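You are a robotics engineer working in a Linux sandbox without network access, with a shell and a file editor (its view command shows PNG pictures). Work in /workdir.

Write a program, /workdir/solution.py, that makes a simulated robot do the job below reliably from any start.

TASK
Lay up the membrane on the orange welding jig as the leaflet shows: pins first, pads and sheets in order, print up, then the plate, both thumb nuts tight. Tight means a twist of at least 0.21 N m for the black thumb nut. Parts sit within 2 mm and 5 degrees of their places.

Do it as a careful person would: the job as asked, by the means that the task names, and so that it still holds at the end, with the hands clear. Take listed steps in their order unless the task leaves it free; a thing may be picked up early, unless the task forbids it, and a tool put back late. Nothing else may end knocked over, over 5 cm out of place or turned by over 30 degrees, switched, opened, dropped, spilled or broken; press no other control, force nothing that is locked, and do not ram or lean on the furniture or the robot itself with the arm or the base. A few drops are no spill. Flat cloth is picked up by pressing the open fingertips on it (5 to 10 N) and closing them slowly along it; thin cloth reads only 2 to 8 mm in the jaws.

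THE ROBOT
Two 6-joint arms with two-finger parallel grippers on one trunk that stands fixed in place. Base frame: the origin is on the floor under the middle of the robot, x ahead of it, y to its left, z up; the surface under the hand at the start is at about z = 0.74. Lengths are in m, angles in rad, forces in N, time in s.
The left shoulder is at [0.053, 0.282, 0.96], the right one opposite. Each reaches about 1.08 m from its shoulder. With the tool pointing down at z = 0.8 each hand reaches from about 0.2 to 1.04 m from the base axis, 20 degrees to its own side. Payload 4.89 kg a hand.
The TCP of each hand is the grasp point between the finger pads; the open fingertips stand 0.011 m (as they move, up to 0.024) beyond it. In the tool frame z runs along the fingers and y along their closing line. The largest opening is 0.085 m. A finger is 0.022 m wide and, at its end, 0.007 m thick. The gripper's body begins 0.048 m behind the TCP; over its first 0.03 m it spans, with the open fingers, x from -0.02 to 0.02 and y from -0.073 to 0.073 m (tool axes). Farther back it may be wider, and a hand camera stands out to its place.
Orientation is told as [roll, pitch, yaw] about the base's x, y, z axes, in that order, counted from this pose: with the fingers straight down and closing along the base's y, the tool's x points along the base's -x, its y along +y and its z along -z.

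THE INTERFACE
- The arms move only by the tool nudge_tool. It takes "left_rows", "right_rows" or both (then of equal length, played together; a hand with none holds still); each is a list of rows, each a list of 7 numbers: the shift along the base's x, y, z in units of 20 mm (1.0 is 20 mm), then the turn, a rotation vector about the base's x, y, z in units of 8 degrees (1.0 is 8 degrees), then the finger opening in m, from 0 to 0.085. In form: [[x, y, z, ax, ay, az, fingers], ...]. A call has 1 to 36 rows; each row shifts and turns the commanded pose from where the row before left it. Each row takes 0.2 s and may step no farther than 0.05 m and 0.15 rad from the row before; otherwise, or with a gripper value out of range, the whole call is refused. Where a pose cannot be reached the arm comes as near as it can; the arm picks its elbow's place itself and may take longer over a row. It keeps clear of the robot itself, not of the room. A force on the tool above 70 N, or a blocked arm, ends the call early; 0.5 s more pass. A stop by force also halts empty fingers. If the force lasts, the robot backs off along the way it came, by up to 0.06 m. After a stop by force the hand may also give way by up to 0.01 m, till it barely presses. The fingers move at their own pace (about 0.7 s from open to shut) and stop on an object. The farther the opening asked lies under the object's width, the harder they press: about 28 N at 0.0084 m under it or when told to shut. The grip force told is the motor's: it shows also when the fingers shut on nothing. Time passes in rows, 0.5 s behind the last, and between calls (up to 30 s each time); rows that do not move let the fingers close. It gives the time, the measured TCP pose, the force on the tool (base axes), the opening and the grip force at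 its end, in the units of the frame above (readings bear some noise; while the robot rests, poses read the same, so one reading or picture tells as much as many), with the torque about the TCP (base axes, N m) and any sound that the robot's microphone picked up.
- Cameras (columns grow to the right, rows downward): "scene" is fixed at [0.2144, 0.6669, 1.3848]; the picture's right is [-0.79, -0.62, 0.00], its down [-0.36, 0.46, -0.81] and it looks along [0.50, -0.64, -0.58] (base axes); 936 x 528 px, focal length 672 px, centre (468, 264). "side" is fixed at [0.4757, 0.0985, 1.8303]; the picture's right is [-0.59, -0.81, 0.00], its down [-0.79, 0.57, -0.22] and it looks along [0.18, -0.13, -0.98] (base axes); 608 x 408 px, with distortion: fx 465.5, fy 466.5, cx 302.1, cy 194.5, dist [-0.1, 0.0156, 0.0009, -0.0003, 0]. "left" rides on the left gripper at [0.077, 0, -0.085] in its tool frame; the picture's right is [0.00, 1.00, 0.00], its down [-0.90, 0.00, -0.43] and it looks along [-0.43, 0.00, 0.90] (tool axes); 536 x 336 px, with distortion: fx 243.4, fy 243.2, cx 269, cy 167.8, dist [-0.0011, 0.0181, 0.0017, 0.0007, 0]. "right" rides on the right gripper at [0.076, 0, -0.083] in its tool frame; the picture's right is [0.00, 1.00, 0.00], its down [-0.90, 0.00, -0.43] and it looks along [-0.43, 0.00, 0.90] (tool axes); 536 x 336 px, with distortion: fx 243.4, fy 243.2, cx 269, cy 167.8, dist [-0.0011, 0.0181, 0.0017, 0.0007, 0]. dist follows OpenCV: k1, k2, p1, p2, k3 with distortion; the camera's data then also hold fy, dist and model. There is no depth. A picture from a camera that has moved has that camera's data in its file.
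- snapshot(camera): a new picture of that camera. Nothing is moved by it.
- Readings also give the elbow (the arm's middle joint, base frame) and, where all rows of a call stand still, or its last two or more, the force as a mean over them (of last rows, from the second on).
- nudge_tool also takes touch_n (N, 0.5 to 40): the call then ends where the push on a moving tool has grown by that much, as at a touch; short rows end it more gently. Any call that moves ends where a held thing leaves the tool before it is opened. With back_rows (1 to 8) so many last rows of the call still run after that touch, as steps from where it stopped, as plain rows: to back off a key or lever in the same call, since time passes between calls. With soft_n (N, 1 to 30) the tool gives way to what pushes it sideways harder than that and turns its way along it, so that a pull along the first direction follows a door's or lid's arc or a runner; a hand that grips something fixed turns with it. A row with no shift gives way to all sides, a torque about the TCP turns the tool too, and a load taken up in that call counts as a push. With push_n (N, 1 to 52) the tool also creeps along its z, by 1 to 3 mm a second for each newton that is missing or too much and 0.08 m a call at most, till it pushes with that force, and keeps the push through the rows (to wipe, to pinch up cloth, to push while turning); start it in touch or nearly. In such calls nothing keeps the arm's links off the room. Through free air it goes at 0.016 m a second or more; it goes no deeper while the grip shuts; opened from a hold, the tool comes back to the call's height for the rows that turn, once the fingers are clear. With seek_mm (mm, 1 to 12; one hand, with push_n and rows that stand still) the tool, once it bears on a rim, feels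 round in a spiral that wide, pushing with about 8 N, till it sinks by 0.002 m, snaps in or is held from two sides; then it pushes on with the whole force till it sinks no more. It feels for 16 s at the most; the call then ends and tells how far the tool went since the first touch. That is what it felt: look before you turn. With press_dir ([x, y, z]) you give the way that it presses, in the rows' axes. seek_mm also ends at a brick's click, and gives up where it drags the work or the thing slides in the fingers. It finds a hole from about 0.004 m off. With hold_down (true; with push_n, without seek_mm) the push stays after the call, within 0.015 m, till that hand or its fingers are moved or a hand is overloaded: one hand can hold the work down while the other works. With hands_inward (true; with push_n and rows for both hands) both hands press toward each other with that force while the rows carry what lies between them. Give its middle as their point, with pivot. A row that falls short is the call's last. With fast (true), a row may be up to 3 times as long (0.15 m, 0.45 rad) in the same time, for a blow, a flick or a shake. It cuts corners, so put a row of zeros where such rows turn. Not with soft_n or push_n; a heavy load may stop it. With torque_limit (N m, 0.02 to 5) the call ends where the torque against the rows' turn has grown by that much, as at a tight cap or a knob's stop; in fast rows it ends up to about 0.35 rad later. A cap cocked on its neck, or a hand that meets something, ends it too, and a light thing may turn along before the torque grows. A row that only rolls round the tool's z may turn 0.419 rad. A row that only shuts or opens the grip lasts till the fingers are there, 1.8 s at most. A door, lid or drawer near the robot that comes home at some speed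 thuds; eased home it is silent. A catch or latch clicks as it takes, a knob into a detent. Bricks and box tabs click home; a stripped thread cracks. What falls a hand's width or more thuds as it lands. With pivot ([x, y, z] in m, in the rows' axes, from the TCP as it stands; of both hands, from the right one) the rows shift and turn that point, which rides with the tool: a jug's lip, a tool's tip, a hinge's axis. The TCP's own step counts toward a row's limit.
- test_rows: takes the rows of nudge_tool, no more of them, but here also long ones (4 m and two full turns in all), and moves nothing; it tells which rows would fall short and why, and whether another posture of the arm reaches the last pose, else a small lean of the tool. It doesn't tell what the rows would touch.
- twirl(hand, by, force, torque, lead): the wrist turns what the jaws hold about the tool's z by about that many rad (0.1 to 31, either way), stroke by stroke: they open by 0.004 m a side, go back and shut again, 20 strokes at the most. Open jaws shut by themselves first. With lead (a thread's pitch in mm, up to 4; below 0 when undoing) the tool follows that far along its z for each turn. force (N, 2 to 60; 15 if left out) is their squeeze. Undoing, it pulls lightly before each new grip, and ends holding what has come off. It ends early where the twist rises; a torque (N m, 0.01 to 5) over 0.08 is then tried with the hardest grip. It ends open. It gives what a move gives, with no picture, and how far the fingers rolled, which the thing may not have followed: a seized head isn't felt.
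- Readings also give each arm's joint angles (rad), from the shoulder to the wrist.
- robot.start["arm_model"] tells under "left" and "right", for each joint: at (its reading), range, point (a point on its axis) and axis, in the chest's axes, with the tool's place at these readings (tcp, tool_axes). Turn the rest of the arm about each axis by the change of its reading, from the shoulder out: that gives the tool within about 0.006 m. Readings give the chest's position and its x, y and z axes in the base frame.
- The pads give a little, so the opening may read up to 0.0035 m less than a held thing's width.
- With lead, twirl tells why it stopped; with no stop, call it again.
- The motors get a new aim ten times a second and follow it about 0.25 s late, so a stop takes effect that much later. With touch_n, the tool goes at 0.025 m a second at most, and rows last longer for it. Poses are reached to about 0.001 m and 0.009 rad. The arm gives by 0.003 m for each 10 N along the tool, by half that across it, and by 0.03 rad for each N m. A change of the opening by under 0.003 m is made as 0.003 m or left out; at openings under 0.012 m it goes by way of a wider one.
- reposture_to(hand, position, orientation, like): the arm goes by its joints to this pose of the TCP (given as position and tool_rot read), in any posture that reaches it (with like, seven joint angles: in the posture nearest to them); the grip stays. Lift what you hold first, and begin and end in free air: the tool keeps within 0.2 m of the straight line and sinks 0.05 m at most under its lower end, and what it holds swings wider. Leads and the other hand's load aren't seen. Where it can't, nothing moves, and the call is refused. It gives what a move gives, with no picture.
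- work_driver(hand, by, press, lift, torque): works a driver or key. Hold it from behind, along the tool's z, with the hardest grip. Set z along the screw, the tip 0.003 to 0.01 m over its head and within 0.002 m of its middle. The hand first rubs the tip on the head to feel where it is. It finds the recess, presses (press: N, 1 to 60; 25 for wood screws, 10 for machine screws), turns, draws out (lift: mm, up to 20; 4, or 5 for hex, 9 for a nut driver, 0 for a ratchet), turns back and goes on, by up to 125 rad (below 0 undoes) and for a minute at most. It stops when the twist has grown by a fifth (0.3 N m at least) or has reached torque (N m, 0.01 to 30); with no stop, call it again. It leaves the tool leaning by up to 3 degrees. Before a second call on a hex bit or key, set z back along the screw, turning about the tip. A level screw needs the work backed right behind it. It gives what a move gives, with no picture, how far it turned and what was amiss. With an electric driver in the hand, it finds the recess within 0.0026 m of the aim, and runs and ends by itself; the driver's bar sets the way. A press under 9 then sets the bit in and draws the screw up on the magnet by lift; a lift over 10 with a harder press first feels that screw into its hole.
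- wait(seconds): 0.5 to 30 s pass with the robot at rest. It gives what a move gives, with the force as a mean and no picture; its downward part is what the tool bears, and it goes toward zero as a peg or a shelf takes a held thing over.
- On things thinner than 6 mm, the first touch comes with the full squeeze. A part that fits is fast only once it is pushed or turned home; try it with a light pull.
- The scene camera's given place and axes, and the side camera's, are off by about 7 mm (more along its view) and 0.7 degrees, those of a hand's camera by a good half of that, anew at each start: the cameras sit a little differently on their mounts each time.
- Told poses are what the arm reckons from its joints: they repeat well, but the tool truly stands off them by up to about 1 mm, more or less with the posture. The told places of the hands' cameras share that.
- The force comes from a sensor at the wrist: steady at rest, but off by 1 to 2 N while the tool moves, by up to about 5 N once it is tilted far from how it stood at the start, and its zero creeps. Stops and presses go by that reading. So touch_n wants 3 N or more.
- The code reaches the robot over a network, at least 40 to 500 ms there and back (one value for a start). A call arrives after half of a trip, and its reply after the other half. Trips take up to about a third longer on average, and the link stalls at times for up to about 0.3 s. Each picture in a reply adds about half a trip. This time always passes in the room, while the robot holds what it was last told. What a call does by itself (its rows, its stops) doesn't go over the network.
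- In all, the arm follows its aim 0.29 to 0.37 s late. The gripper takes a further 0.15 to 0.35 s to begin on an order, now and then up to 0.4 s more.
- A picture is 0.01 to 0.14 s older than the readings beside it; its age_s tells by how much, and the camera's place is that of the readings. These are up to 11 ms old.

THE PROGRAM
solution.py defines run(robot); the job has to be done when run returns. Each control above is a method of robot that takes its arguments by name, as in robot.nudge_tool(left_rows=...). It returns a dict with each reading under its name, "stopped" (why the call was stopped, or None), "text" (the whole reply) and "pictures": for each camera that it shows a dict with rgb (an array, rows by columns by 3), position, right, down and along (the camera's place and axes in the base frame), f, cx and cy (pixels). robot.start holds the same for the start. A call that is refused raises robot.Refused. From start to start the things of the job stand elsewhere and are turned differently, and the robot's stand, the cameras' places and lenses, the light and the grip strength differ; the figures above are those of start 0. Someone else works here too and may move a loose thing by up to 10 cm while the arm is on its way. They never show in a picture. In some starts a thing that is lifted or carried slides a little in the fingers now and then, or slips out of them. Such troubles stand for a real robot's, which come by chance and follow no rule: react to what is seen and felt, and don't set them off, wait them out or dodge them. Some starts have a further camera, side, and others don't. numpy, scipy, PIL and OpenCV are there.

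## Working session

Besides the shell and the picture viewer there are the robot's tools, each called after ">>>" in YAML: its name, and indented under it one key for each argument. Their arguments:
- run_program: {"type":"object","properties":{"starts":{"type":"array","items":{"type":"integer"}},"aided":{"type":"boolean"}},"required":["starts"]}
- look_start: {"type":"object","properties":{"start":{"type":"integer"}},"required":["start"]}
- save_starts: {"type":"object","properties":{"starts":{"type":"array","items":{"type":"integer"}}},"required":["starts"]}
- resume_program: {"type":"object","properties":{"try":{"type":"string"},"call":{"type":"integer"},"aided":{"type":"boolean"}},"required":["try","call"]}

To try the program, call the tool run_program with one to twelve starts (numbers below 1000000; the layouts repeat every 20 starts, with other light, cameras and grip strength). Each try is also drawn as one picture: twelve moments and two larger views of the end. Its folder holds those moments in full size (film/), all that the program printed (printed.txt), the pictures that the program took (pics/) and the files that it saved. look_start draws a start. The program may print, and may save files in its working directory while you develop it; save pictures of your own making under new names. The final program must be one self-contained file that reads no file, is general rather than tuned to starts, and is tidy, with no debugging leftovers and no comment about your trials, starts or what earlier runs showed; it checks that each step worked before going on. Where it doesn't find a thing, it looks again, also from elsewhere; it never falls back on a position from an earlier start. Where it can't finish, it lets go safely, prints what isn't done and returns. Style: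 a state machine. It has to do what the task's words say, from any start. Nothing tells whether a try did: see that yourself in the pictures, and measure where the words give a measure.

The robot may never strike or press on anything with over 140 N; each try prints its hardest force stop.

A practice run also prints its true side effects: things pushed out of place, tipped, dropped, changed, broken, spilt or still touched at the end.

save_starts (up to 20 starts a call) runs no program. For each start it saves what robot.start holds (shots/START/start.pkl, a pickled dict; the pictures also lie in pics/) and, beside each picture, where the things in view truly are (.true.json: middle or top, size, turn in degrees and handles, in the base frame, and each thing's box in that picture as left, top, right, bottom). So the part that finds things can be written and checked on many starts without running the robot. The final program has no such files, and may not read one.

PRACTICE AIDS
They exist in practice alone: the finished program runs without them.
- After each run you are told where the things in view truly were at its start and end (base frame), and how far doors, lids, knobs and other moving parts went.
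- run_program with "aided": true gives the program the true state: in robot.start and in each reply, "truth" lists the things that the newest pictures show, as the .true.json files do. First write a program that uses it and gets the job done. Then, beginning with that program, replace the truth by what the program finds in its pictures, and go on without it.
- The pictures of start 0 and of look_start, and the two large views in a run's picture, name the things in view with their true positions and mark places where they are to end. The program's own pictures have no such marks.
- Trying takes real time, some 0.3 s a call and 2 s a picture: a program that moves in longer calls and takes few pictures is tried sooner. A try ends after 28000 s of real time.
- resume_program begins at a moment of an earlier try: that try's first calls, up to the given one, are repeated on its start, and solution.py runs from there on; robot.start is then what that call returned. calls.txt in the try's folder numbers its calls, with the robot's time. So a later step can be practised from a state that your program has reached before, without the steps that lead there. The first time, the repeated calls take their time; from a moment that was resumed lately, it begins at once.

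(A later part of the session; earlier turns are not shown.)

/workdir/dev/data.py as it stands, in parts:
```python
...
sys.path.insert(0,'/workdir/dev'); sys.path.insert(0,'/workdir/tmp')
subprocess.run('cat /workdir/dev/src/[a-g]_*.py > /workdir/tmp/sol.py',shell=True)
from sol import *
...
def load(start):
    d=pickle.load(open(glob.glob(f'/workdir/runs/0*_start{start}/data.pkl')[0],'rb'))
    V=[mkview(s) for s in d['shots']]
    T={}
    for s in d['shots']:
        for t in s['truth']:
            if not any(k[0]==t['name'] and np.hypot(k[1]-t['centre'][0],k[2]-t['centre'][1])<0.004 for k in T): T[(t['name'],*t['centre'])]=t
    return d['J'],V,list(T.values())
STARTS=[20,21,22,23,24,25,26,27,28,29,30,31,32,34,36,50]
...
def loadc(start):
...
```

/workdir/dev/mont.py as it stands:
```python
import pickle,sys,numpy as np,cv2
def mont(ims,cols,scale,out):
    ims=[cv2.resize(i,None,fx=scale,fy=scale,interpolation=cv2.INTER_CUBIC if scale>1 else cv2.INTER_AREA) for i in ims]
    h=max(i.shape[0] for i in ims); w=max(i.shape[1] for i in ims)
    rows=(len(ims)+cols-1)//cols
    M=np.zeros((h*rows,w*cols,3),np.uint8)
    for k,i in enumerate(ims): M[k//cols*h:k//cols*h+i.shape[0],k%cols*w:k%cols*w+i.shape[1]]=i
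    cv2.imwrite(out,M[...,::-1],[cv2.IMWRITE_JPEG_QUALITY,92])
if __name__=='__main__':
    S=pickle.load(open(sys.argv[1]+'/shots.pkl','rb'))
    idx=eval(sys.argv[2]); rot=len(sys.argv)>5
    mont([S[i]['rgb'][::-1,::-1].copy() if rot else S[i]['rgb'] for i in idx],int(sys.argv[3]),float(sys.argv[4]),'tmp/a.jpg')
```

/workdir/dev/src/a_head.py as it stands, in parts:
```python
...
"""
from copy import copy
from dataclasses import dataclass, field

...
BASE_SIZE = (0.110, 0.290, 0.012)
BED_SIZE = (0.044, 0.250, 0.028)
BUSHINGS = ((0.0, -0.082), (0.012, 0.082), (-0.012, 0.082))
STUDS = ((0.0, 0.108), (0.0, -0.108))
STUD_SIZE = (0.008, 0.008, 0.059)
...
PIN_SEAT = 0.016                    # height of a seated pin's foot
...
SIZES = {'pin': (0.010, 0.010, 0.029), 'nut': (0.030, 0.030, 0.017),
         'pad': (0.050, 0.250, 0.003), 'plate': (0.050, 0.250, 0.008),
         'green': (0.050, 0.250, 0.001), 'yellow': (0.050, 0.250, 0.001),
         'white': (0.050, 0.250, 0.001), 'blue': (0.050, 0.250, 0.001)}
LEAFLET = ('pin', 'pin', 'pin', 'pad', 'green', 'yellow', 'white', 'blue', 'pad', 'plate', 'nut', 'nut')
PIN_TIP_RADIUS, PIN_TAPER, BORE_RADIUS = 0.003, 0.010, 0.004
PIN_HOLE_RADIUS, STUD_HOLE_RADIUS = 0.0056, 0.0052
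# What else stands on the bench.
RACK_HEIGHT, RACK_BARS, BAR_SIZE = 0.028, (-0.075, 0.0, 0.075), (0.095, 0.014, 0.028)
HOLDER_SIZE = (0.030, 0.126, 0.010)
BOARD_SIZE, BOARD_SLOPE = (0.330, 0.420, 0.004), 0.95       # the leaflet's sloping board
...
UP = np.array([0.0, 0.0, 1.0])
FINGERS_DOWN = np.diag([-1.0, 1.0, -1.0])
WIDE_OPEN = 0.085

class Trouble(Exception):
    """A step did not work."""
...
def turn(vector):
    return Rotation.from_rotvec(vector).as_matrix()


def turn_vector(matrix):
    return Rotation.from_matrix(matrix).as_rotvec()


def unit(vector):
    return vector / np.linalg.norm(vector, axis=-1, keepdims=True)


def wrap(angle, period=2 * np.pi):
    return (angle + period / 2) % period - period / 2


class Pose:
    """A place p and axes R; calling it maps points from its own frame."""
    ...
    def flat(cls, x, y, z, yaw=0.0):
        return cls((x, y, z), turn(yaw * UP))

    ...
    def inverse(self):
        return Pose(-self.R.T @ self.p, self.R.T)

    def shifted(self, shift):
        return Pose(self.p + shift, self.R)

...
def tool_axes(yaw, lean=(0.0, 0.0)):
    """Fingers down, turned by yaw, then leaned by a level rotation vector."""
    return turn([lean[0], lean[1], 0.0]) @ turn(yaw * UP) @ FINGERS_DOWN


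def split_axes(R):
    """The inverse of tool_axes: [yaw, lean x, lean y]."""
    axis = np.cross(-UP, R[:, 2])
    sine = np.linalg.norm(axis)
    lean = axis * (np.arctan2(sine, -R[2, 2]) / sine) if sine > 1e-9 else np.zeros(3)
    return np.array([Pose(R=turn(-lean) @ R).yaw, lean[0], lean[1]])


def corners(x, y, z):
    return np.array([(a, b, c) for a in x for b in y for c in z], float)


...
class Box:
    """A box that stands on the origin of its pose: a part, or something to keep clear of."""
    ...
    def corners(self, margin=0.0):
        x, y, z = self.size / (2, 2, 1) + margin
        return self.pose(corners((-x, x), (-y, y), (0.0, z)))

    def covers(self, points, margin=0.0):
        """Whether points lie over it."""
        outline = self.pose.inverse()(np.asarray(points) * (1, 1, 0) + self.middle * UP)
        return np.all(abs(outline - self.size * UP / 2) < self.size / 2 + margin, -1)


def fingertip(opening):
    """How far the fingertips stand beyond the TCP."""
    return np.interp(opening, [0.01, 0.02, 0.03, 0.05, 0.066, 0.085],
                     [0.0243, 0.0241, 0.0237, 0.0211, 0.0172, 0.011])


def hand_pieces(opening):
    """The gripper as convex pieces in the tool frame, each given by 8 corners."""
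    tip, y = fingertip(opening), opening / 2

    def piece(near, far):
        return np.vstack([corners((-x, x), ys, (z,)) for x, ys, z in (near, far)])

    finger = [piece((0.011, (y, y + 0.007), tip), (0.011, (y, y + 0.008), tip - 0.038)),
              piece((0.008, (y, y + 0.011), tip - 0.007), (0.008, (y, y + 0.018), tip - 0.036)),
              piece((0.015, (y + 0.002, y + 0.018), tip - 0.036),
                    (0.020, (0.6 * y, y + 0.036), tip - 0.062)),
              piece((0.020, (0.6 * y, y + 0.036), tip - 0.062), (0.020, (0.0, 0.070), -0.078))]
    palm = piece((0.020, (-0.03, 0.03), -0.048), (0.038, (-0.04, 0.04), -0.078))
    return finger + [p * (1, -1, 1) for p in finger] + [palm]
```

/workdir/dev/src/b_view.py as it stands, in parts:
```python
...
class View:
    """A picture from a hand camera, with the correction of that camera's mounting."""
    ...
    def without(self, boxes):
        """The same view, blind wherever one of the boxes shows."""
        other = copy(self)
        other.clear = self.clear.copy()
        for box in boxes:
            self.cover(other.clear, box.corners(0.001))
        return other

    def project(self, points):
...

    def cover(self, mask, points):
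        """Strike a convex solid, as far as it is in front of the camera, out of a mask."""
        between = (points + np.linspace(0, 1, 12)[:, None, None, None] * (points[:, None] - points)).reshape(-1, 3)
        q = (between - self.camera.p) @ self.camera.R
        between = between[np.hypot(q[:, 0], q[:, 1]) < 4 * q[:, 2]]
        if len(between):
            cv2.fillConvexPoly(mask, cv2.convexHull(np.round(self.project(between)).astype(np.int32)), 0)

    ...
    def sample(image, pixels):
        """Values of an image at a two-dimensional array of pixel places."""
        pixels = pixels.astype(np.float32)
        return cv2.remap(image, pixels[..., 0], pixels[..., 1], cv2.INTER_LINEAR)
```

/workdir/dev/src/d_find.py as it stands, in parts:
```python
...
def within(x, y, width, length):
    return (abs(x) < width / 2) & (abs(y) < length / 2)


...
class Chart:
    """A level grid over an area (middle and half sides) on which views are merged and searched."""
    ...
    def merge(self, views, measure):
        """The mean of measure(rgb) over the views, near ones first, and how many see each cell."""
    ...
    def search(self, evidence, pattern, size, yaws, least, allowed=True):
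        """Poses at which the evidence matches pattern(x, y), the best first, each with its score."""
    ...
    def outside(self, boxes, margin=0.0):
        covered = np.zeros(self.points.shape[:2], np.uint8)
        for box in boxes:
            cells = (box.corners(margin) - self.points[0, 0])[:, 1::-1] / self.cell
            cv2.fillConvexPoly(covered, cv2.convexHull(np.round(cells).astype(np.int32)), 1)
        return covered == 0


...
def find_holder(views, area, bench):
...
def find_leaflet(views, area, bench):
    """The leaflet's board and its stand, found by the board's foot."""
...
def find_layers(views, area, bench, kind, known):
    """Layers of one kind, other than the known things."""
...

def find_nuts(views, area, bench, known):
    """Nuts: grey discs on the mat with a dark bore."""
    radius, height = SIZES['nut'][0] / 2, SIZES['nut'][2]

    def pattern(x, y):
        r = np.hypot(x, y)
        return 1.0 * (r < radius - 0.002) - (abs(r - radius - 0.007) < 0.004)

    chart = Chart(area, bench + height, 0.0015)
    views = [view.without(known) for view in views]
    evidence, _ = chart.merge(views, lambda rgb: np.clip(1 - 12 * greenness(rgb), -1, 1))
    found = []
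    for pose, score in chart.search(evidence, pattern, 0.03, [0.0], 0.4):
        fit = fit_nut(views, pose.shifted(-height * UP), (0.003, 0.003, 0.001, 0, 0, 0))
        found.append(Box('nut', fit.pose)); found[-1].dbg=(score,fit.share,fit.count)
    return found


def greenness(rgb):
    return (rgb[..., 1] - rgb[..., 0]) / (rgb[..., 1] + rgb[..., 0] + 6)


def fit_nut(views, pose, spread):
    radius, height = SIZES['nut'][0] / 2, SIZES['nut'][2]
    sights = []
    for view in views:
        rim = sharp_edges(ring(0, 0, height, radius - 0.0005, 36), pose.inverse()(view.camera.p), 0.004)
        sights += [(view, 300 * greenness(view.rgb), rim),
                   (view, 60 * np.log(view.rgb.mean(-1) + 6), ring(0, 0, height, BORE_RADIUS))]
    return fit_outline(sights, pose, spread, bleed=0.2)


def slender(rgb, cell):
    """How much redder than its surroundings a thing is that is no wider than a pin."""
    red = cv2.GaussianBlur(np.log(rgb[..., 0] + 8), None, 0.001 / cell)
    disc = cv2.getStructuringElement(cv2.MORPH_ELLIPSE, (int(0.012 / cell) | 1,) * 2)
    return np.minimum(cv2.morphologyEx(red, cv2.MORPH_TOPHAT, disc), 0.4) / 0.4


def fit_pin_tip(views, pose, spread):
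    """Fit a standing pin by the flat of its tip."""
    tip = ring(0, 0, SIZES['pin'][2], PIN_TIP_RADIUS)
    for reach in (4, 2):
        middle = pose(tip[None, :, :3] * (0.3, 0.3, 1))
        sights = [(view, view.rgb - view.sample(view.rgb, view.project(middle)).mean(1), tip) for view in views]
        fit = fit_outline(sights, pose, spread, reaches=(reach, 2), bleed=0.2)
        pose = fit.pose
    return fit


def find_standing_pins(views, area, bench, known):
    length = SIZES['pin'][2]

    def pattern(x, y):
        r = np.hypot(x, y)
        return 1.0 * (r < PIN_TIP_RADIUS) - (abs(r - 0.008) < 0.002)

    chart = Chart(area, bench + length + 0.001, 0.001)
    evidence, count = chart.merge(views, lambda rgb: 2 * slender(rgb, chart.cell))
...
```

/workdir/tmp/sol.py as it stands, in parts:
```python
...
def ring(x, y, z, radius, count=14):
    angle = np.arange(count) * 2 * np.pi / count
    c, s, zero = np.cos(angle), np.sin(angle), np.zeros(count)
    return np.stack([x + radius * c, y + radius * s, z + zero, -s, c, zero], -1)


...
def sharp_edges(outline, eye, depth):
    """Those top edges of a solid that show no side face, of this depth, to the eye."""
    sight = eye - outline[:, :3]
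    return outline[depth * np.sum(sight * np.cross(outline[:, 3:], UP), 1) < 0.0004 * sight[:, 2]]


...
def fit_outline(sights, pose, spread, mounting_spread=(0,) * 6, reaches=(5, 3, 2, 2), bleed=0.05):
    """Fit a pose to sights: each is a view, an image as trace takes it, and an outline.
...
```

View /workdir/tmp/a.jpg

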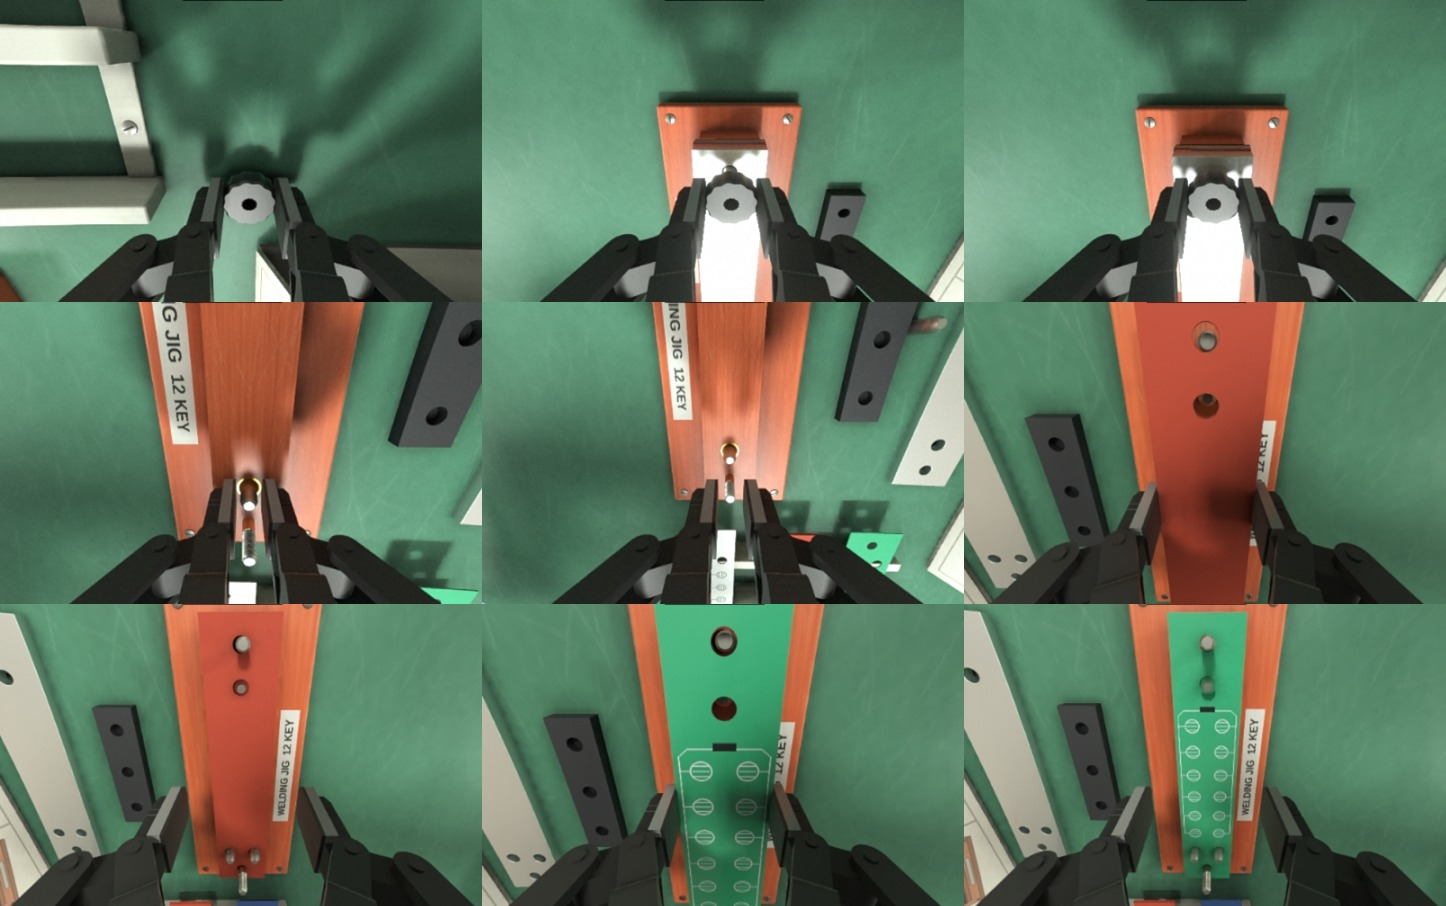

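```bash
cd /workdir
python3 - <<'E'
p='/workdir/dev/src/a_head.py'
s=open(p).read()
s=s.replace("RACK_HEIGHT, RACK_BARS, BAR_SIZE = 0.028, (-0.075, 0.0, 0.075), (0.095, 0.014, 0.028)\n",
"RACK_HEIGHT, RACK_BARS, RACK_OVERHANG = 0.028, (-0.075, 0.0, 0.075), 0.042\n")
s=s.replace("from copy import copy\nfrom dataclasses import dataclass, field","from copy import copy\nfrom dataclasses import dataclass")
s=s.replace('''    return finger + [p * (1, -1, 1) for p in finger] + [palm]''','''    return np.array(finger + [p * (1, -1, 1) for p in finger] + [palm])


UPPER_HAND = np.array([corners((0.030, 0.100), (-0.030, 0.030), (-0.125, -0.066)),      # the camera
                       corners((-0.045, 0.045), (-0.050, 0.050), (-0.140, -0.078)),
                       corners((-0.060, 0.060), (-0.060, 0.060), (-0.300, -0.140))])


def hand_solids(tool, opening):
    return tool(np.vstack([hand_pieces(opening), UPPER_HAND]))


def gaps(solids, axes, boxes):
    """For each box, at least how far it is from convex solids whose edges run near these axes."""
    own = np.array([box.pose.R.T for box in boxes])
    crossed = np.cross(own[:, :, None], axes.T).reshape(-1, 9, 3)
    lines = unit(np.concatenate([own, np.broadcast_to(axes.T, own.shape), crossed + 1e-6 * UP], 1))
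    middle = np.einsum('blk,bk->bl', lines, [box.middle for box in boxes])
    half = np.einsum('blk,bk->bl', abs(lines @ own.transpose(0, 2, 1)), [box.size / 2 for box in boxes])
    along = (solids @ lines.reshape(-1, 3).T).reshape(*solids.shape[:2], *middle.shape) - middle
    return (np.maximum(along.min(1), -along.max(1)) - half).max(2).min(0)''')
open(p,'w').write(s)

p='/workdir/dev/src/d_find.py'
s=open(p).read()
a=s.index("def find_nuts")
s=s[:a]+'''def greenness(rgb):
    return (rgb[..., 1] - rgb[..., 0]) / (rgb[..., 1] + rgb[..., 0] + 6)


def fit_nut(views, pose, spread, reaches=(5, 3, 2, 2)):
    """Fit a nut by its rim and its dark bore."""
    radius, height = SIZES['nut'][0] / 2, SIZES['nut'][2]
    top = pose(ring(0, 0, height, 0.6 * radius)[None, :, :3])
    sights = []
    for view in views:
        rim = sharp_edges(ring(0, 0, height, radius - 0.0005, 36), pose.inverse()(view.camera.p), 0.003)
        own = np.median(view.sample(view.rgb, view.project(top)), 1)
        sights += [(view, (view.rgb - own) * 150 / (own.mean() + 20), rim),
                   (view, 60 * np.log(view.rgb.mean(-1) + 6), ring(0, 0, height, BORE_RADIUS))]
    return fit_outline(sights, pose, spread, reaches=reaches, bleed=0.2)


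def find_nuts(views, area, bench, known):
    """Nuts show as grey discs on the mat."""
    radius, height = SIZES['nut'][0] / 2, SIZES['nut'][2]

    def pattern(x, y):
        r = np.hypot(x, y)
        return 1.0 * (r < radius - 0.002) - (abs(r - radius - 0.007) < 0.004)

    chart = Chart(area, bench + height, 0.0015)
    views = [view.without(known) for view in views]
    evidence, _ = chart.merge(views, lambda rgb: np.clip(1 - 12 * greenness(rgb), -1, 1))
    found = []
    for pose, score in chart.search(evidence, pattern, 0.03, [0.0], 0.4):
        fit = fit_nut(views, pose.shifted(-height * UP), (0.003, 0.003, 0.001, 0, 0, 0))
        if score + fit.share > 0.95 and fit.count > 12:
            found.append(Box('nut', fit.pose))
    return found


def slender(rgb, cell):
    """From 0 to 2: how much redder than its surroundings a thing no wider than a pin is."""
    red = cv2.GaussianBlur(np.log(rgb[..., 0] + 8), None, 0.001 / cell)
    disc = cv2.getStructuringElement(cv2.MORPH_ELLIPSE, (int(0.012 / cell) | 1,) * 2)
    return np.minimum(5 * cv2.morphologyEx(red, cv2.MORPH_TOPHAT, disc), 2)


def fit_pin(views, pose, spread, reaches=(4, 2)):
    """Fit a standing pin by the flat of its tip."""
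    tip = ring(0, 0, SIZES['pin'][2], PIN_TIP_RADIUS)
    for reach in reaches:
        middle = pose(tip[None, :, :3] * (0.3, 0.3, 1))
        sights = [(view, view.rgb - view.sample(view.rgb, view.project(middle)).mean(1), tip) for view in views]
        fit = fit_outline(sights, pose, spread, reaches=(reach, 2), bleed=0.2)
        pose = fit.pose
    return fit


def find_standing_pins(views, area, bench, known):
    """Pins mirror the mat, but all views show a light spot at the height of their tips."""
    length = SIZES['pin'][2]

    def pattern(x, y):
        r = np.hypot(x, y)
        return 1.0 * (r < PIN_TIP_RADIUS) - (abs(r - 0.008) < 0.002)

    chart = Chart(area, bench + length + 0.001, 0.001)
    evidence, count = chart.merge(views, lambda rgb: slender(rgb, chart.cell))
    found = []
    for pose, score in chart.search(evidence, pattern, 0.012, [0.0], 0.45, chart.outside(known, 0.004) & (count > 1)):
        fit = fit_pin(views, pose.shifted(-length * UP), (0.002, 0.002, 0.002, 0, 0, 0))
        if score + fit.share > 1.12:
            found.append(Box('pin', fit.pose))
    return found


def find_lying_pins(views, area, bench, known):
    width, _, length = SIZES['pin']

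    def pattern(x, y):
        around = 1.0 * within(x, y, length + 0.011, 0.020) - within(x, y, length + 0.003, 0.012)
        return within(x, y, length - 0.003, 0.005) - around

    views = [view.without(known) for view in views]
    chart = Chart(area, bench + 0.7 * width, 0.001)
    evidence, _ = chart.merge(views, lambda rgb: slender(rgb, chart.cell))
    found = []
    for pose, _ in chart.search(evidence, pattern, 0.024, np.radians(np.arange(0, 180, 7.5)), 0.62):
        found.append(Box('pin', fit_lying_pin(views, pose.shifted(-0.2 * width * UP))))
    return found


def fit_lying_pin(views, middle):
    """The pose of a pin that lies along the x axis of middle, with its tip at the narrower end."""
    width, _, length = SIZES['pin']

    def pattern(x, y):
        half = np.interp(x, (length / 2 - PIN_TAPER, length / 2), (width / 2, PIN_TIP_RADIUS - 0.0005))
        return 2.0 * ((abs(x) < length / 2) & (abs(y) < half)) - within(x, y, length + 0.006, width + 0.006)

    chart = Chart((middle.p[:2], (0.025, 0.025)), middle.p[2], 0.0004)
    evidence, _ = chart.merge(views, lambda rgb: np.clip(2 - 16 * greenness(rgb), -1, 1))
    yaws = middle.yaw + np.radians(np.r_[-10:11:2, 170:191:2])
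    near = np.linalg.norm(chart.points - middle.p, axis=-1) < 0.004
    for middle, _ in chart.search(evidence, pattern, 0.02, yaws, 0.0, near):
        break
    return middle * Pose((-length / 2, 0, 0), turn((0, np.pi / 2, 0)))
'''
open(p,'w').write(s)
E
cat > dev/src/e_bench.py <<'E'


class Bench:
    """What is known of the bench: the fixed things and the parts, each as a Box."""

    def __init__(self, jig):
        self.jig, self.height = jig, jig.p[2]
        self.fixed = [Box('jig', jig, BASE_SIZE), Box('jig', jig, BED_SIZE)]
        self.fixed += [Box('stud', jig * Pose((x, y, 0)), STUD_SIZE) for x, y in STUDS]
        self.parts = []
        self.whole = (jig.p[:2] + (0.08, 0), (0.35, 0.44))

    def boxes(self, *but):
        """Everything but these boxes and kinds."""
        return [box for box in self.fixed + self.parts if box not in but and box.kind not in but]

    def of_kind(self, kind):
        return [box for box in self.fixed + self.parts if box.kind == kind and not box.placed]

    def survey(self, views):
        """Find anew everything that is not on the jig yet."""
        if not self.of_kind('leaflet'):
            self.fixed += find_leaflet(views, self.whole, self.height)
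        if not self.of_kind('holder'):
            self.fixed += find_holder(views, (self.jig.p[:2], (0.25, 0.25)), self.height)
        placed = [part.kind for part in self.parts if part.placed]
        for kind in LAYERS:
            if placed.count(kind) < LEAFLET.count(kind):
                self.refresh(views, self.whole, kind)
        if not placed:
            self.add_racks()
        for kind in ('nut', 'pin'):
            if placed.count(kind) < LEAFLET.count(kind):
                self.refresh(views, self.whole, kind)

    def add_racks(self):
        """A rack stands under each row of sheets: three bars on two low rails."""
        self.fixed = [box for box in self.fixed if box.kind != 'rack']
        left = [part for part in self.parts if part.kind in LAYERS and part.kind != 'plate']
        while left:
            row = [part for part in left if abs(left[0].pose.inverse()(part.pose.p)[1]) < 0.1]
            left = [part for part in left if part not in row]
            middle = np.mean([part.pose.p for part in row], 0)
            frame = Pose.flat(*middle[:2], self.height, row[0].pose.yaw)
            half = max(abs(frame.inverse()(part.pose.p)[0]) for part in row) + RACK_OVERHANG
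            self.fixed += [Box('rack', frame * Pose((0, y, 0)), (2 * half, 0.015, RACK_HEIGHT)) for y in RACK_BARS]
            self.fixed += [Box('rack', frame * Pose((x * (half - 0.008), 0, 0)), (0.017, 0.16, 0.005)) for x in (-1, 1)]

    def refresh(self, views, area, kind):
        """Replace the loose parts of a kind by those that the views show in an area."""
        old = self.of_kind(kind)
        known = self.boxes(*old)
        if kind == 'pin':
            found = find_standing_pins(views, area, self.height, self.boxes('holder', *old))
            found += find_lying_pins(views, area, self.height, known + found)
        elif kind == 'nut':
            found = find_nuts(views, area, self.height, known)
        else:
            found = find_layers(views, area, self.height, kind, [box for box in known if box.kind != 'rack'])
        for part in old:
            inside = np.all(abs(part.middle[:2] - area[0]) < np.subtract(area[1], 0.015))
            seen = sum(view.shows(part.middle) for view in views) > 1
            if inside and seen or any(np.linalg.norm(new.middle - part.middle) < 0.012 for new in found):
                self.parts.remove(part)
        self.parts += found

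    def seats(self, kind):
        """The free places for a part of this kind, as points in the jig's frame."""
        placed = [part for part in self.parts if part.placed]
        stack = BED_SIZE[2] + sum(part.size[2] for part in placed if part.kind in LAYERS)
        if kind in LAYERS:
            return [np.array([0, 0, stack])]
        points = [np.r_[xy, PIN_SEAT] for xy in BUSHINGS] if kind == 'pin' else [np.r_[xy, stack] for xy in STUDS]
        return [point for point in points
                if not any(part.kind == kind and part.covers(self.jig(point)) for part in placed)]

    def spots(self, part):
        """Free places on the bench in front of the jig, where either hand gets at a part."""
        points = [self.jig.p + (x, y, 0) for x in (-0.13, -0.16, -0.11, -0.19) for y in (0, 0.04, -0.04, 0.08, -0.08)]
        boxes = self.boxes(part)
        room = [min(gaps(Box(part.kind, Pose(point)).corners()[None], np.eye(3), boxes).min(), 0.05) for point in points]
        return [points[k] for k in np.argsort(-np.round(room, 2), kind='stable')[:5] if room[k] > 0.008]
E
cat > dev/src/f_arm.py <<'E'


# ---------------------------------------------------------------- the arms

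class Link:
    """Calls the robot and keeps its latest readings."""

    def __init__(self, robot):
        self.robot = robot
        self.reply = robot.start

    def call(self, control, **arguments):
        try:
            reply = getattr(self.robot, control)(**arguments)
        except self.robot.Refused as refusal:
            raise Trouble(f'{control} was refused: {refusal}')
        if 'time_s' in reply:
            self.reply = reply
        return reply


class Arm:
    """One arm: its readings, its reach, its moves and its camera."""

    def __init__(self, link, name):
        self.link, self.name = link, name
        self.side = 1 if name == 'left' else -1
        self.opening = min(self.width, WIDE_OPEN)
        self.mounting = np.zeros(6)
        self.jig = None                 # the jig's pose as this arm reckons it
        start = link.robot.start
        model = start['arm_model'][name]
        point, across = np.array(model['point']), np.array(model['axis'][1])
        in_plane = point - np.outer(point @ across, across)
        self.shoulder = np.array(start['chest position']) + point[0]
        self.stretch = sum(np.linalg.norm(in_plane[a] - in_plane[b]) for a, b in ((3, 1), (4, 3)))
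        self.offset = (point[6] - point[0]) @ across
        self.hand = (model['tcp'] - point[5]) @ model['tool_axes'][2]
        self.wrist = np.sqrt(np.sum((model['tcp'] - point[5]) ** 2) - self.hand ** 2)

    def reading(self, what):
        return np.array(self.link.reply[f'{self.name}_{what}'], float)

    @property
    def pose(self):
        R = Rotation.from_euler('xyz', self.reading('tool_rot')).as_matrix() @ FINGERS_DOWN
        return Pose(self.reading('position'), R)

    @property
    def width(self):
        return float(self.reading('gripper_width'))

    def posture(self, tool):
        """With the tool at this pose: the reach to spare, the arm's heading and the wrist's roll."""
        wrist = tool.p - self.hand * tool.R[:, 2] - self.shoulder
        radius = max(np.hypot(*wrist[:2]), abs(self.offset) + 1e-3)
        heading = np.arctan2(wrist[1], wrist[0]) - np.arcsin(self.offset / radius)
        across = np.array([-np.sin(heading), np.cos(heading), 0.0])
        ahead = unit(np.cross(tool.R[:, 2], across))
        spare = self.stretch - np.linalg.norm(wrist - self.offset * across - self.wrist * ahead)
        return spare, heading, np.arctan2(-ahead @ tool.R[:, 1], -ahead @ tool.R[:, 0])

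    def reaches(self, tool):
        spare, _, roll = self.posture(tool)
        return spare > 0.014 and abs(roll) < 2.8

    def leaning_out(self, tool, pivot):
        """The pose, leaned about a point by as much as it takes to reach it."""
        axis = np.cross(unit((pivot - self.shoulder) * (1, 1, 0)), UP)
        for lean in np.arange(0, 0.9, 0.05):
            leaned = Pose(pivot, turn(lean * axis)) * tool.shifted(-pivot)
            if self.posture(leaned)[0] > 0.014:
                break
        return leaned

    def path(self, poses, step):
        """Poses from one to the next in straight lines, with the wrist inside its range."""
        path = [poses[0]]
        for start, goal in zip(poses, poses[1:]):
            a, b = split_axes(start.R), split_axes(goal.R)
            for angles, pose in ((a, start), (b, goal)):
                heading = self.posture(pose)[1]
                angles[0] = heading + wrap(angles[0] - heading)
            turning = abs(b[0] - a[0]) + np.linalg.norm(b[1:] - a[1:])
            count = int(np.ceil(max(np.linalg.norm(goal.p - start.p) / step, turning / 0.145) - 0.01))
            for share in np.arange(1, count + 1) / max(count, 1):
                angles = a + share * (b - a)
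                path.append(Pose(start.p + share * (goal.p - start.p), tool_axes(angles[0], angles[1:])))
        return path

    def move(self, *poses, opening=None, step=0.04, rest=0, **options):
        """Go through poses and rest for some rows; returns why it was stopped, or None."""
        if opening is not None:
            self.opening = float(np.clip(opening, 0.0, WIDE_OPEN))
        path = self.path([self.pose, *poses], step)
        path += [path[-1]] * rest
        for first in range(0, len(path) - 1, 36):
            part = path[first:first + 37]
            rows = [[*((b.p - a.p) / 0.02).tolist(),
                     *(turn_vector(b.R @ a.R.T) / np.radians(8)).tolist(), self.opening]
                    for a, b in zip(part, part[1:])]
            stopped = self.link.call('nudge_tool', **{f'{self.name}_rows': rows}, **options)['stopped']
            if stopped:
                return stopped
        return None

    def go(self, *poses, **options):
        """A move through free air."""
        stopped = self.move(*poses, rest=1, **options)
        if stopped:
            raise Trouble(f'the {self.name} arm was {stopped}')

    def settle(self, goal, slack=0.0003):
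        """Go to a pose nearby, and correct until the readings agree with it."""
        for gain in (1.0, 0.7, 0.7, 0.6, 0.5, 0.0):
            pose = self.pose
            shift, turning = goal.p - pose.p, turn_vector(goal.R @ pose.R.T)
            if max(np.linalg.norm(shift), 0.1 * np.linalg.norm(turning)) < (slack if gain else 0.002):
                return
            self.go(Pose(pose.p + gain * shift, turn(gain * turning) @ pose.R))
        raise Trouble(f'the {self.name} arm does not reach its aim')

    def lower(self, z, touch=4.0):
        """Go straight down to a height, or to a touch; returns how far above that height it ended."""
        pose = self.pose
        self.move(pose.shifted((z - pose.p[2]) * UP), step=0.003, rest=1, touch_n=touch)
        return self.pose.p[2] - z

    def jaws(self, opening):
        self.move(opening=opening, rest=3)

    def look(self):
        picture = self.link.call('snapshot', camera=self.name)['pictures'][self.name]
        return View(picture, self.pose, self.width, self.mounting)
E
cat > dev/src/g_plan.py <<'E'


# ---------------------------------------------------------------- planning a grip

@dataclass
class Hold:
    """How a kind of part is held. Heights count from its underside."""
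    openings: tuple     # to come down with, the roomiest first
    squeeze: float      # the opening asked for to hold it
    contact: float      # height of the middle of the contact
    tips: float         # height of the fingertips
    leaning_tips: float = None


HOLDS = {'pin': Hold((0.024, 0.016), 0.004, 0.019, 0.015, 0.011),
         'nut': Hold((0.045, 0.038), 0.024, 0.012, 0.005, 0.002),
         'plate': Hold((0.064, 0.058), 0.040, 0.006, 0.002, 0.0015)}
SHEET_HOLD = Hold((0.064, 0.058), 0.048, 0.0, -0.008)
LYING_PIN_TIPS = 0.0012
STAND_UP_LEAN = 0.96        # a lying pin is taken at this lean, and stood up at the rest of a right angle
LEANS = (0.2, 0.35, 0.5, 0.65, 0.8)
YAWS = np.radians(np.arange(0, 360, 15))
TRAVEL_HEIGHT = 0.072       # of the lowest point of the hand and its load


def hold_of(part):
    return HOLDS.get(part.kind, SHEET_HOLD)


def pinch(width, contact, tips, lean=0.0):
    """A tool that shuts along x on a contact over the origin. Its camera is toward y, and uppermost."""
    R = turn((lean, 0, 0)) @ tool_axes(-np.pi / 2)
    rise, slope = contact - tips, max(np.tan(lean), 1e-6)
    chord = (-rise * slope, min(rise / slope, FINGER_WIDTH / np.cos(lean) - rise * slope))
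    lowest_corner = np.array([0, -np.mean(chord), tips])
    return Pose(lowest_corner + FINGER_WIDTH / 2 * R[:, 0] - fingertip(width) * R[:, 2], R)


@dataclass
class Plan:
    arm: Arm
    part: Box
    start: Pose         # of the part, turned so that the jaws shut along its x axis
    grip: Pose          # the tool in the part's frame
    opening: float
    cost: float
    goal: Pose = None
    final: bool = False     # whether the goal is the part's place on the jig


class Planner:
    """Chooses the arm, the grip and the goal for a part."""

    def __init__(self, bench, arms):
        self.bench, self.arms = bench, arms

    def aloft(self, tool, load=None):
        """The pose, raised until the hand and its load (a Box in the tool's frame) clear the studs."""
        points = hand_solids(tool, 0.02).reshape(-1, 3)
        if load is not None:
            points = np.vstack([points, tool(load.corners())])
        return tool.shifted(max(self.bench.height + TRAVEL_HEIGHT - points[:, 2].min(), 0) * UP)

    def cost(self, arm, tool, opening, boxes):
        """How awkward it is to come straight down to a pose; infinite if that cannot be done."""
        if not (arm.reaches(tool) and arm.reaches(self.aloft(tool).shifted(0.01 * UP))):
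            return np.inf
        solids = hand_solids(tool, opening)
        near = [box for box in boxes if np.linalg.norm(box.middle - tool.p) < 0.2 + max(box.size)]
        room = gaps(np.vstack([solids + rise * UP for rise in (0, 0.03, 0.06)]), tool.R, near) if near else np.ones(1)
        if room.min() < 0.0005 or solids[..., 2].min() < self.bench.height + 0.0005:
            return np.inf
        wanted = np.array([0.03 if box.kind == 'leaflet' else 0.01 for box in near])
        spare, _, roll = arm.posture(tool)
        return (np.sum(np.maximum(1 - room / wanted, 0) ** 2) + 0.03 * abs(roll) ** 2
                + 0.3 * max(1 - spare / 0.08, 0) + 0.3 * (np.pi - tool.tilt))

    def grips(self, part, leans):
        """Pairs of the part's pose and a tool pose in its frame, each with a penalty."""
        hold, width = hold_of(part), part.size[0]
        if part.lying:
            foot, axis = part.pose.p, part.pose.R[:, 2]
            for lean in leans:
                for end in (0, np.pi) if lean < STAND_UP_LEAN else (0,):
                    along = 0.018 if lean == STAND_UP_LEAN else 0.012
                    frame = Pose.flat(*(foot + along * axis - width / 2 * UP), np.arctan2(axis[0], -axis[1]) + end)
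                    yield part.pose, part.pose.inverse() * frame * pinch(width, width / 2, LYING_PIN_TIPS, lean), 0.0
            return
        for lean in leans:
            grip = pinch(width, hold.contact, hold.leaning_tips if lean else hold.tips, lean)
            if part.kind in LAYERS:
                for rank, offset in enumerate((0.0,) if part.kind == 'plate' else (0.030, 0.042, 0.018, 0.0)):
                    for end in (0, np.pi):
                        yield part.pose, Pose.flat(0, 0, 0, end) * grip.shifted((0, offset, 0)), 0.1 * rank
            else:
                for yaw in YAWS:
                    yield Pose.flat(*part.pose.p, yaw), grip, 0.0

    def stages(self, part):
        """Leans to try, goals for an arm and whether they are final; the most direct way first."""
        bench = self.bench
        yaws = [0.0] if part.kind in LAYERS else YAWS

        def seats(arm):
            return [arm.jig * Pose.flat(*seat, yaw) for seat in bench.seats(part.kind) for yaw in yaws]

        def spots(_):
            return [Pose.flat(*spot, yaw) for spot in bench.spots(part) for yaw in yaws[::2]]

        def crosswise(_):
            return [Pose.flat(*spot + part.size[0] / 2 * UP, yaw) * Pose(R=turn((0, np.pi / 2, 0)))
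                    for spot in bench.spots(part) for yaw in (-np.pi / 2, np.pi / 2)]

        if part.lying:
            return [((STAND_UP_LEAN,), spots, False), ((0.0, *LEANS), crosswise, False)]
        if part.kind in HOLDS:
            return [((0.0,), seats, True), ((0.0, *LEANS), spots, False)]
        return [((0.0,), seats, True)]

    def best_goal(self, plan, goals, final):
        """Give a plan the least awkward of these goals; returns whether there is one."""
        boxes = self.bench.boxes(plan.part, *(LAYERS if final else ()))
        opening = hold_of(plan.part).openings[-1]
        costs = [self.cost(plan.arm, goal * plan.grip, opening, boxes) for goal in goals]
        if not costs or min(costs) == np.inf:
            return False
        plan.goal, plan.final = goals[np.argmin(costs)], final
        plan.cost += min(costs)
        return True

    def plan(self, part, arms=None):
        boxes = self.bench.boxes(part)
        for stage, (leans, goals, final) in enumerate(self.stages(part)):
            plans = []
            for arm in arms or self.arms:
                picks = [Plan(arm, part, start, grip, opening,
                              10 * stage + penalty + 0.3 * rank + self.cost(arm, start * grip, opening, boxes))
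                         for start, grip, penalty in self.grips(part, leans)
                         for rank, opening in enumerate(hold_of(part).openings)]
                picks = sorted((pick for pick in picks if pick.cost < np.inf), key=lambda pick: pick.cost)
                places = goals(arm) if picks else []
                plans += next(([pick] for pick in picks[:8] if self.best_goal(pick, places, final)), [])
            if plans:
                return min(plans, key=lambda plan: plan.cost)
        return None
E
python3 - <<'E'
p='/workdir/dev/src/a_head.py'
s=open(p).read()
s=s.replace("PIN_TIP_RADIUS, PIN_TAPER,","LAYERS = ('pad', 'green', 'yellow', 'blue', 'white', 'plate')\nPIN_TIP_RADIUS, PIN_TAPER,").replace("WIDE_OPEN = 0.085","WIDE_OPEN, FINGER_WIDTH = 0.085, 0.022")
open(p,'w').write(s)
p='/workdir/dev/src/b_view.py'
s=open(p).read()
s=s.replace("    def cover(self",'''    def shows(self, point):
        sight = point - self.camera.p
        steep = np.hypot(*sight[:2]) < -sight[2]
        return steep and self.sample(self.clear, self.project([[point]]))[0, 0] > 0.99

    def cover(self''')
open(p,'w').write(s)
p='/workdir/dev/data.py'
s=open(p).read()
s=s.replace("[a-g]_*.py","[a-h]_*.py")
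open(p,'w').write(s)
E
cat > tmp/v12.py <<'E'
from data import *
import time
class Rb: pass
rb=Rb(); rb.start=pickle.load(open('shots/1/start.pkl','rb'))
link=Link(rb); arms=[Arm(link,'left'),Arm(link,'right')]
def desc(p):
    if p is None: return 'NONE'
    t=p.start*p.grip; g=p.goal*p.grip
    return f"{p.arm.name[0]} c{p.cost:.1f} o{p.opening} yaw{np.degrees(split_axes(t.R)[0]):.0f} lean{np.pi-t.tilt:.2f}->{'seat' if p.final else (p.goal.p-J).round(2)} yaw{np.degrees(split_axes(g.R)[0]):.0f} lean{np.pi-g.tilt:.2f}"
for s in STARTS if len(sys.argv)<2 else eval(sys.argv[1]):
    J,V,T=loadc(s); V=V[2:]; t0=time.time()
    b=Bench(Pose(J)); b.survey(V); t1=time.time()
    for a in arms: a.jig=Pose(J)
    kinds=[p.kind for p in b.parts]
    print(s,'missing',{k:LEAFLET.count(k)-kinds.count(k) for k in SIZES if LEAFLET.count(k)!=kinds.count(k)},[(k,len(b.of_kind(k))) for k in('leaflet','holder','rack') if len(b.of_kind(k))!={'leaflet':2,'holder':1,'rack':10}[k]],round(t1-t0,1))
    pl=Planner(b,arms)
    for kind in LEAFLET:
        c=b.of_kind(kind)
        if not c: continue
        part=c[0]; t=min((t for t in T if kind in t['name']),key=lambda t:np.linalg.norm(part.middle-t['centre'])); e=part.middle-t['centre']
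        p=pl.plan(part)
        if p is None or p.cost>2.5 or not p.final or np.linalg.norm(e)>0.003 or part.lying: print('   ',kind,'lying' if part.lying else '',part.pose.R[:,2].round(2) if part.lying else '',(part.middle-J).round(3),(e*1000).round(1),desc(p))
        if part.lying:
            part.pose=p.goal; p=pl.plan(part); print('      then',desc(p))
        part.pose=Pose(J+b.seats(kind)[0]); part.placed=True
    print('   t',round(time.time()-t1,1))
E
tmp/py tmp/v12.py
```

```text
20 missing {} [] 14.8
    plate   [ 0.189 -0.     0.005] [-1.1 -0.1  1.1] l c11.1 o0.064 yaw89 lean0.50->[-0.19  0.08  0.  ] yaw90 lean0.50
   t 0.5
21 missing {} [] 14.8
   t 0.7
22 missing {} [] 15.8
   t 0.7
23 missing {} [] 15.8
    pin   [ 0.11  -0.001  0.018] [ 0.  -1.   0.1] r c10.7 o0.024 yaw165 lean0.35->[-0.16  0.08  0.  ] yaw30 lean0.35
    plate   [0.171 0.011 0.005] [-0.6 -1.7  0.6] NONE
   t 0.8
24 missing {} [] 14.4
    plate   [0.182 0.02  0.005] [-0.2  0.   1. ] NONE
    nut   [ 0.137 -0.152  0.009] [-0.3  0.9  0. ] r c10.4 o0.045 yaw-105 lean0.50->[-0.13 -0.08  0.  ] yaw30 lean0.50
   t 0.7
25 missing {'pin': -4, 'green': 1} [] 16.4
    pin   [ 0.142 -0.373  0.015] [  75.7 -334.9    0.8] r c0.5 o0.024 yaw-0 lean0.00->seat yaw75 lean0.00
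    pin   [ 0.157 -0.216  0.013] [  90.6 -177.5   -0.5] r c0.7 o0.024 yaw-0 lean0.00->seat yaw45 lean0.00
    plate   [ 0.167 -0.013  0.004] [ 0.2  0.4 -0.2] l c11.1 o0.064 yaw96 lean0.35->[-0.16  0.08  0.  ] yaw90 lean0.35
    nut   [0.376 0.157 0.009] [-1.1  0.9  0.1] NONE
   t 0.5
26 missing {} [] 17.1
    pin   [0.198 0.131 0.015] [ 0.1 -0.2  1. ] l c10.7 o0.024 yaw120 lean0.80->[-0.13  0.08  0.  ] yaw30 lean0.80
    pin   [0.11  0.    0.019] [0.1 0.1 0.8] r c10.5 o0.024 yaw-105 lean0.35->[-0.13  0.08  0.  ] yaw30 lean0.35
    plate   [ 0.174 -0.044  0.005] [0.2 0.3 0.9] r c11.2 o0.064 yaw-96 lean0.50->[-0.13 -0.04  0.  ] yaw-90 lean0.50
    nut   [0.207 0.173 0.009] [-0.2 -0.4 -0.1] l c10.7 o0.045 yaw135 lean0.50->[-0.13  0.08  0.  ] yaw-30 lean0.50
   t 0.8
27 missing {} [] 16.2
   t 0.7
28 missing {'pin': -1} [] 14.3
    pin   [0.427 0.433 0.016] [354.3 347.7  10.5] l c10.7 o0.024 yaw150 lean0.80->[-0.13  0.04  0.  ] yaw-30 lean0.80
   t 0.6
29 missing {} [] 14.1
    pin   [ 0.11  -0.041  0.019] [0.  0.6 1.4] l c10.5 o0.024 yaw-165 lean0.35->[-0.13 -0.08  0.  ] yaw-30 lean0.35
    plate   [0.177 0.017 0.006] [ 0.2 -0.1  1.6] l c11.0 o0.064 yaw89 lean0.65->[-0.13  0.    0.  ] yaw90 lean0.65
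   t 0.6
30 missing {} [] 14.5
    pin lying [1.   0.03 0.  ] [0.076 0.086 0.005] [2.6 0.2 0. ] l c10.5 o0.024 yaw2 lean0.00->[-0.13 -0.08  0.01] yaw-90 lean0.00
      then l c0.6 o0.024 yaw-90 lean0.96->[-0.13 -0.08  0.  ] yaw-30 lean0.61
    plate   [0.17  0.018 0.005] [-0.   0.4  0.9] l c11.0 o0.064 yaw89 lean0.35->[-0.13  0.04  0.  ] yaw90 lean0.35
   t 0.5
31 missing {} [] 15.8
   t 0.7
32 missing {} [] 14.5
   t 0.6
34 missing {} [] 14.3
   t 0.5
36 missing {'nut': 1} [] 13.8
   t 0.5
50 missing {} [] 14.9
    pin lying [1.   0.03 0.  ] [0.074 0.087 0.005] [0.8 1.  0. ] l c10.5 o0.024 yaw2 lean0.00->[-0.13 -0.08  0.01] yaw-90 lean0.00
      then l c0.6 o0.024 yaw-90 lean0.96->[-0.13 -0.08  0.  ] yaw-30 lean0.61
    plate   [0.169 0.019 0.004] [-0.6  0.7 -0.3] l c11.2 o0.064 yaw89 lean0.35->[-0.13  0.04  0.  ] yaw90 lean0.35
   t 0.5
```

```bash
cd /workdir; cat > tmp/v13.py <<'E'
from data import *
import sol
class Rb: pass
rb=Rb(); rb.start=pickle.load(open('shots/1/start.pkl','rb'))
link=Link(rb); arms=[Arm(link,'left'),Arm(link,'right')]
for s,kind in ((23,'plate'),(24,'plate'),(25,'nut')):
    J,V,T=loadc(s); V=V[2:]
    b=Bench(Pose(J)); b.survey(V)
    part=max(b.of_kind(kind),key=lambda p:p.pose.p[0]); print(s,part.pose.p,np.degrees(part.pose.yaw))
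    b.parts=[p for p in b.parts if p is part or p.kind=='nut']
    pl=Planner(b,arms); boxes=b.boxes(part)
    for arm in arms:
        for st,g,_ in pl.grips(part,(0.35,.5,.65,.8,.95)):
            t=st*g; sp,h,roll=arm.posture(t)
            if sp<-0.02 or abs(roll)>3: continue
            so=hand_solids(t,hold_of(part).openings[-1]); room=gaps(np.vstack([so+r*UP for r in (0,.03,.06)]),t.R,boxes)
            print('  ',arm.name,'yaw',round(np.degrees(split_axes(t.R)[0])),'lean',round(np.pi-t.tilt,2),'spare',round(sp,3),round(arm.posture(pl.aloft(t).shifted(.01*UP))[0],3),'roll',round(roll,2),boxes[room.argmin()].kind,room.min().round(4),(so[...,2].min()-.74).round(4))
    if s==25:
        ch=Chart((J[:2]+(.144,-.295),(.04,.14)),.769,.002)
        for v in V:
            px=v.project([[J+(.144+dx,-.295+dy,.029) for dx in(-.018,.018) for dy in (-.1,.1)]]); ok=v.sample(v.clear,px)[0]>.99
            if ok.any(): c=v.sample(v.rgb,px)[0][ok].mean(0); l=np.log(c+4); print(v.hand,c.round(),(l[0]-l[1]).round(2),(l[2]-l[1]).round(2))
E
tmp/py tmp/v13.py
```

```text
23 [ 0.9414 -0.0217  0.7406] 0.8768855336377782
   left yaw 91 lean 0.5 spare -0.011 -0.016 roll 1.82 holder 0.0014 0.0038
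   left yaw 91 lean 0.65 spare -0.0 -0.003 roll 1.81 holder 0.001 0.0036
   left yaw 91 lean 0.8 spare 0.008 0.008 roll 1.79 holder 0.0005 0.0034
   left yaw 91 lean 0.95 spare 0.013 0.016 roll 1.79 holder -0.0002 0.0032
   right yaw -89 lean 0.35 spare -0.011 -0.018 roll -1.76 holder 0.0037 0.0039
   right yaw -89 lean 0.5 spare -0.0 -0.005 roll -1.74 holder 0.0024 0.0038
   right yaw -89 lean 0.65 spare 0.009 0.006 roll -1.71 holder 0.0017 0.0036
   right yaw -89 lean 0.8 spare 0.015 0.014 roll -1.68 holder 0.0013 0.0034
   right yaw -89 lean 0.95 spare 0.019 0.021 roll -1.66 holder 0.001 0.0032
24 [0.9518 0.0871 0.741 ] -2.493543612259811
   left yaw 88 lean 0.34 spare -0.004 -0.011 roll 1.66 holder 0.0178 0.0043
   left yaw 88 lean 0.49 spare 0.004 -0.002 roll 1.62 holder 0.0159 0.0042
   left yaw 88 lean 0.64 spare 0.01 0.006 roll 1.58 holder 0.0148 0.004
   left yaw 88 lean 0.79 spare 0.014 0.012 roll 1.54 holder 0.0141 0.0038
   left yaw 88 lean 0.94 spare 0.015 0.016 roll 1.49 holder 0.0116 0.0036
   right yaw -93 lean 0.96 spare -0.015 -0.011 roll -1.95 holder 0.0102 0.0036
25 [1.0959 0.2239 0.7406] -0.0
   left yaw 165 lean 0.5 spare -0.016 -0.017 roll 2.94 leaflet 0.0054 0.0035
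   left yaw 135 lean 0.65 spare -0.016 -0.015 roll 2.42 leaflet 0.0248 0.0034
   left yaw 150 lean 0.65 spare -0.001 0.001 roll 2.7 leaflet 0.0236 0.0034
   left yaw 165 lean 0.65 spare 0.005 0.007 roll 2.95 leaflet 0.0078 0.0034
   left yaw -165 lean 0.65 spare -0.011 -0.009 roll -2.84 leaflet -0.016 0.0034
   left yaw 135 lean 0.8 spare -0.003 0.001 roll 2.46 leaflet 0.0368 0.0033
   left yaw 150 lean 0.8 spare 0.014 0.019 roll 2.73 leaflet 0.0288 0.0033
   left yaw 165 lean 0.8 spare 0.02 0.026 roll 2.97 leaflet 0.0102 0.0033
   left yaw -165 lean 0.8 spare 0.001 0.006 roll -2.86 leaflet -0.0196 0.0033
   left yaw 135 lean 0.95 spare 0.002 0.009 roll 2.53 leaflet 0.0384 0.0032
   left yaw 150 lean 0.95 spare 0.019 0.029 roll 2.78 leaflet 0.0325 0.0032
   left yaw 165 lean 0.95 spare 0.027 0.037 roll 2.99 leaflet 0.0123 0.0032
   left yaw -165 lean 0.95 spare 0.005 0.014 roll -2.9 leaflet -0.0178 0.0032
left [ 89. 199. 151.] -0.79 -0.27
left [ 83. 193. 147.] -0.82 -0.27
left [ 93. 179. 140.] -0.63 -0.24
right [ 68. 175. 131.] -0.91 -0.28
right [ 85. 186. 142.] -0.76 -0.26
right [ 87. 205. 156.] -0.83 -0.27
right [ 97. 188. 150.] -0.64 -0.22
right [105. 196. 157.] -0.61 -0.22
right [ 87. 180. 139.] -0.71 -0.25
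right [ 77. 193. 146.] -0.88 -0.27
right [ 90. 213. 161.] -0.83 -0.27
```

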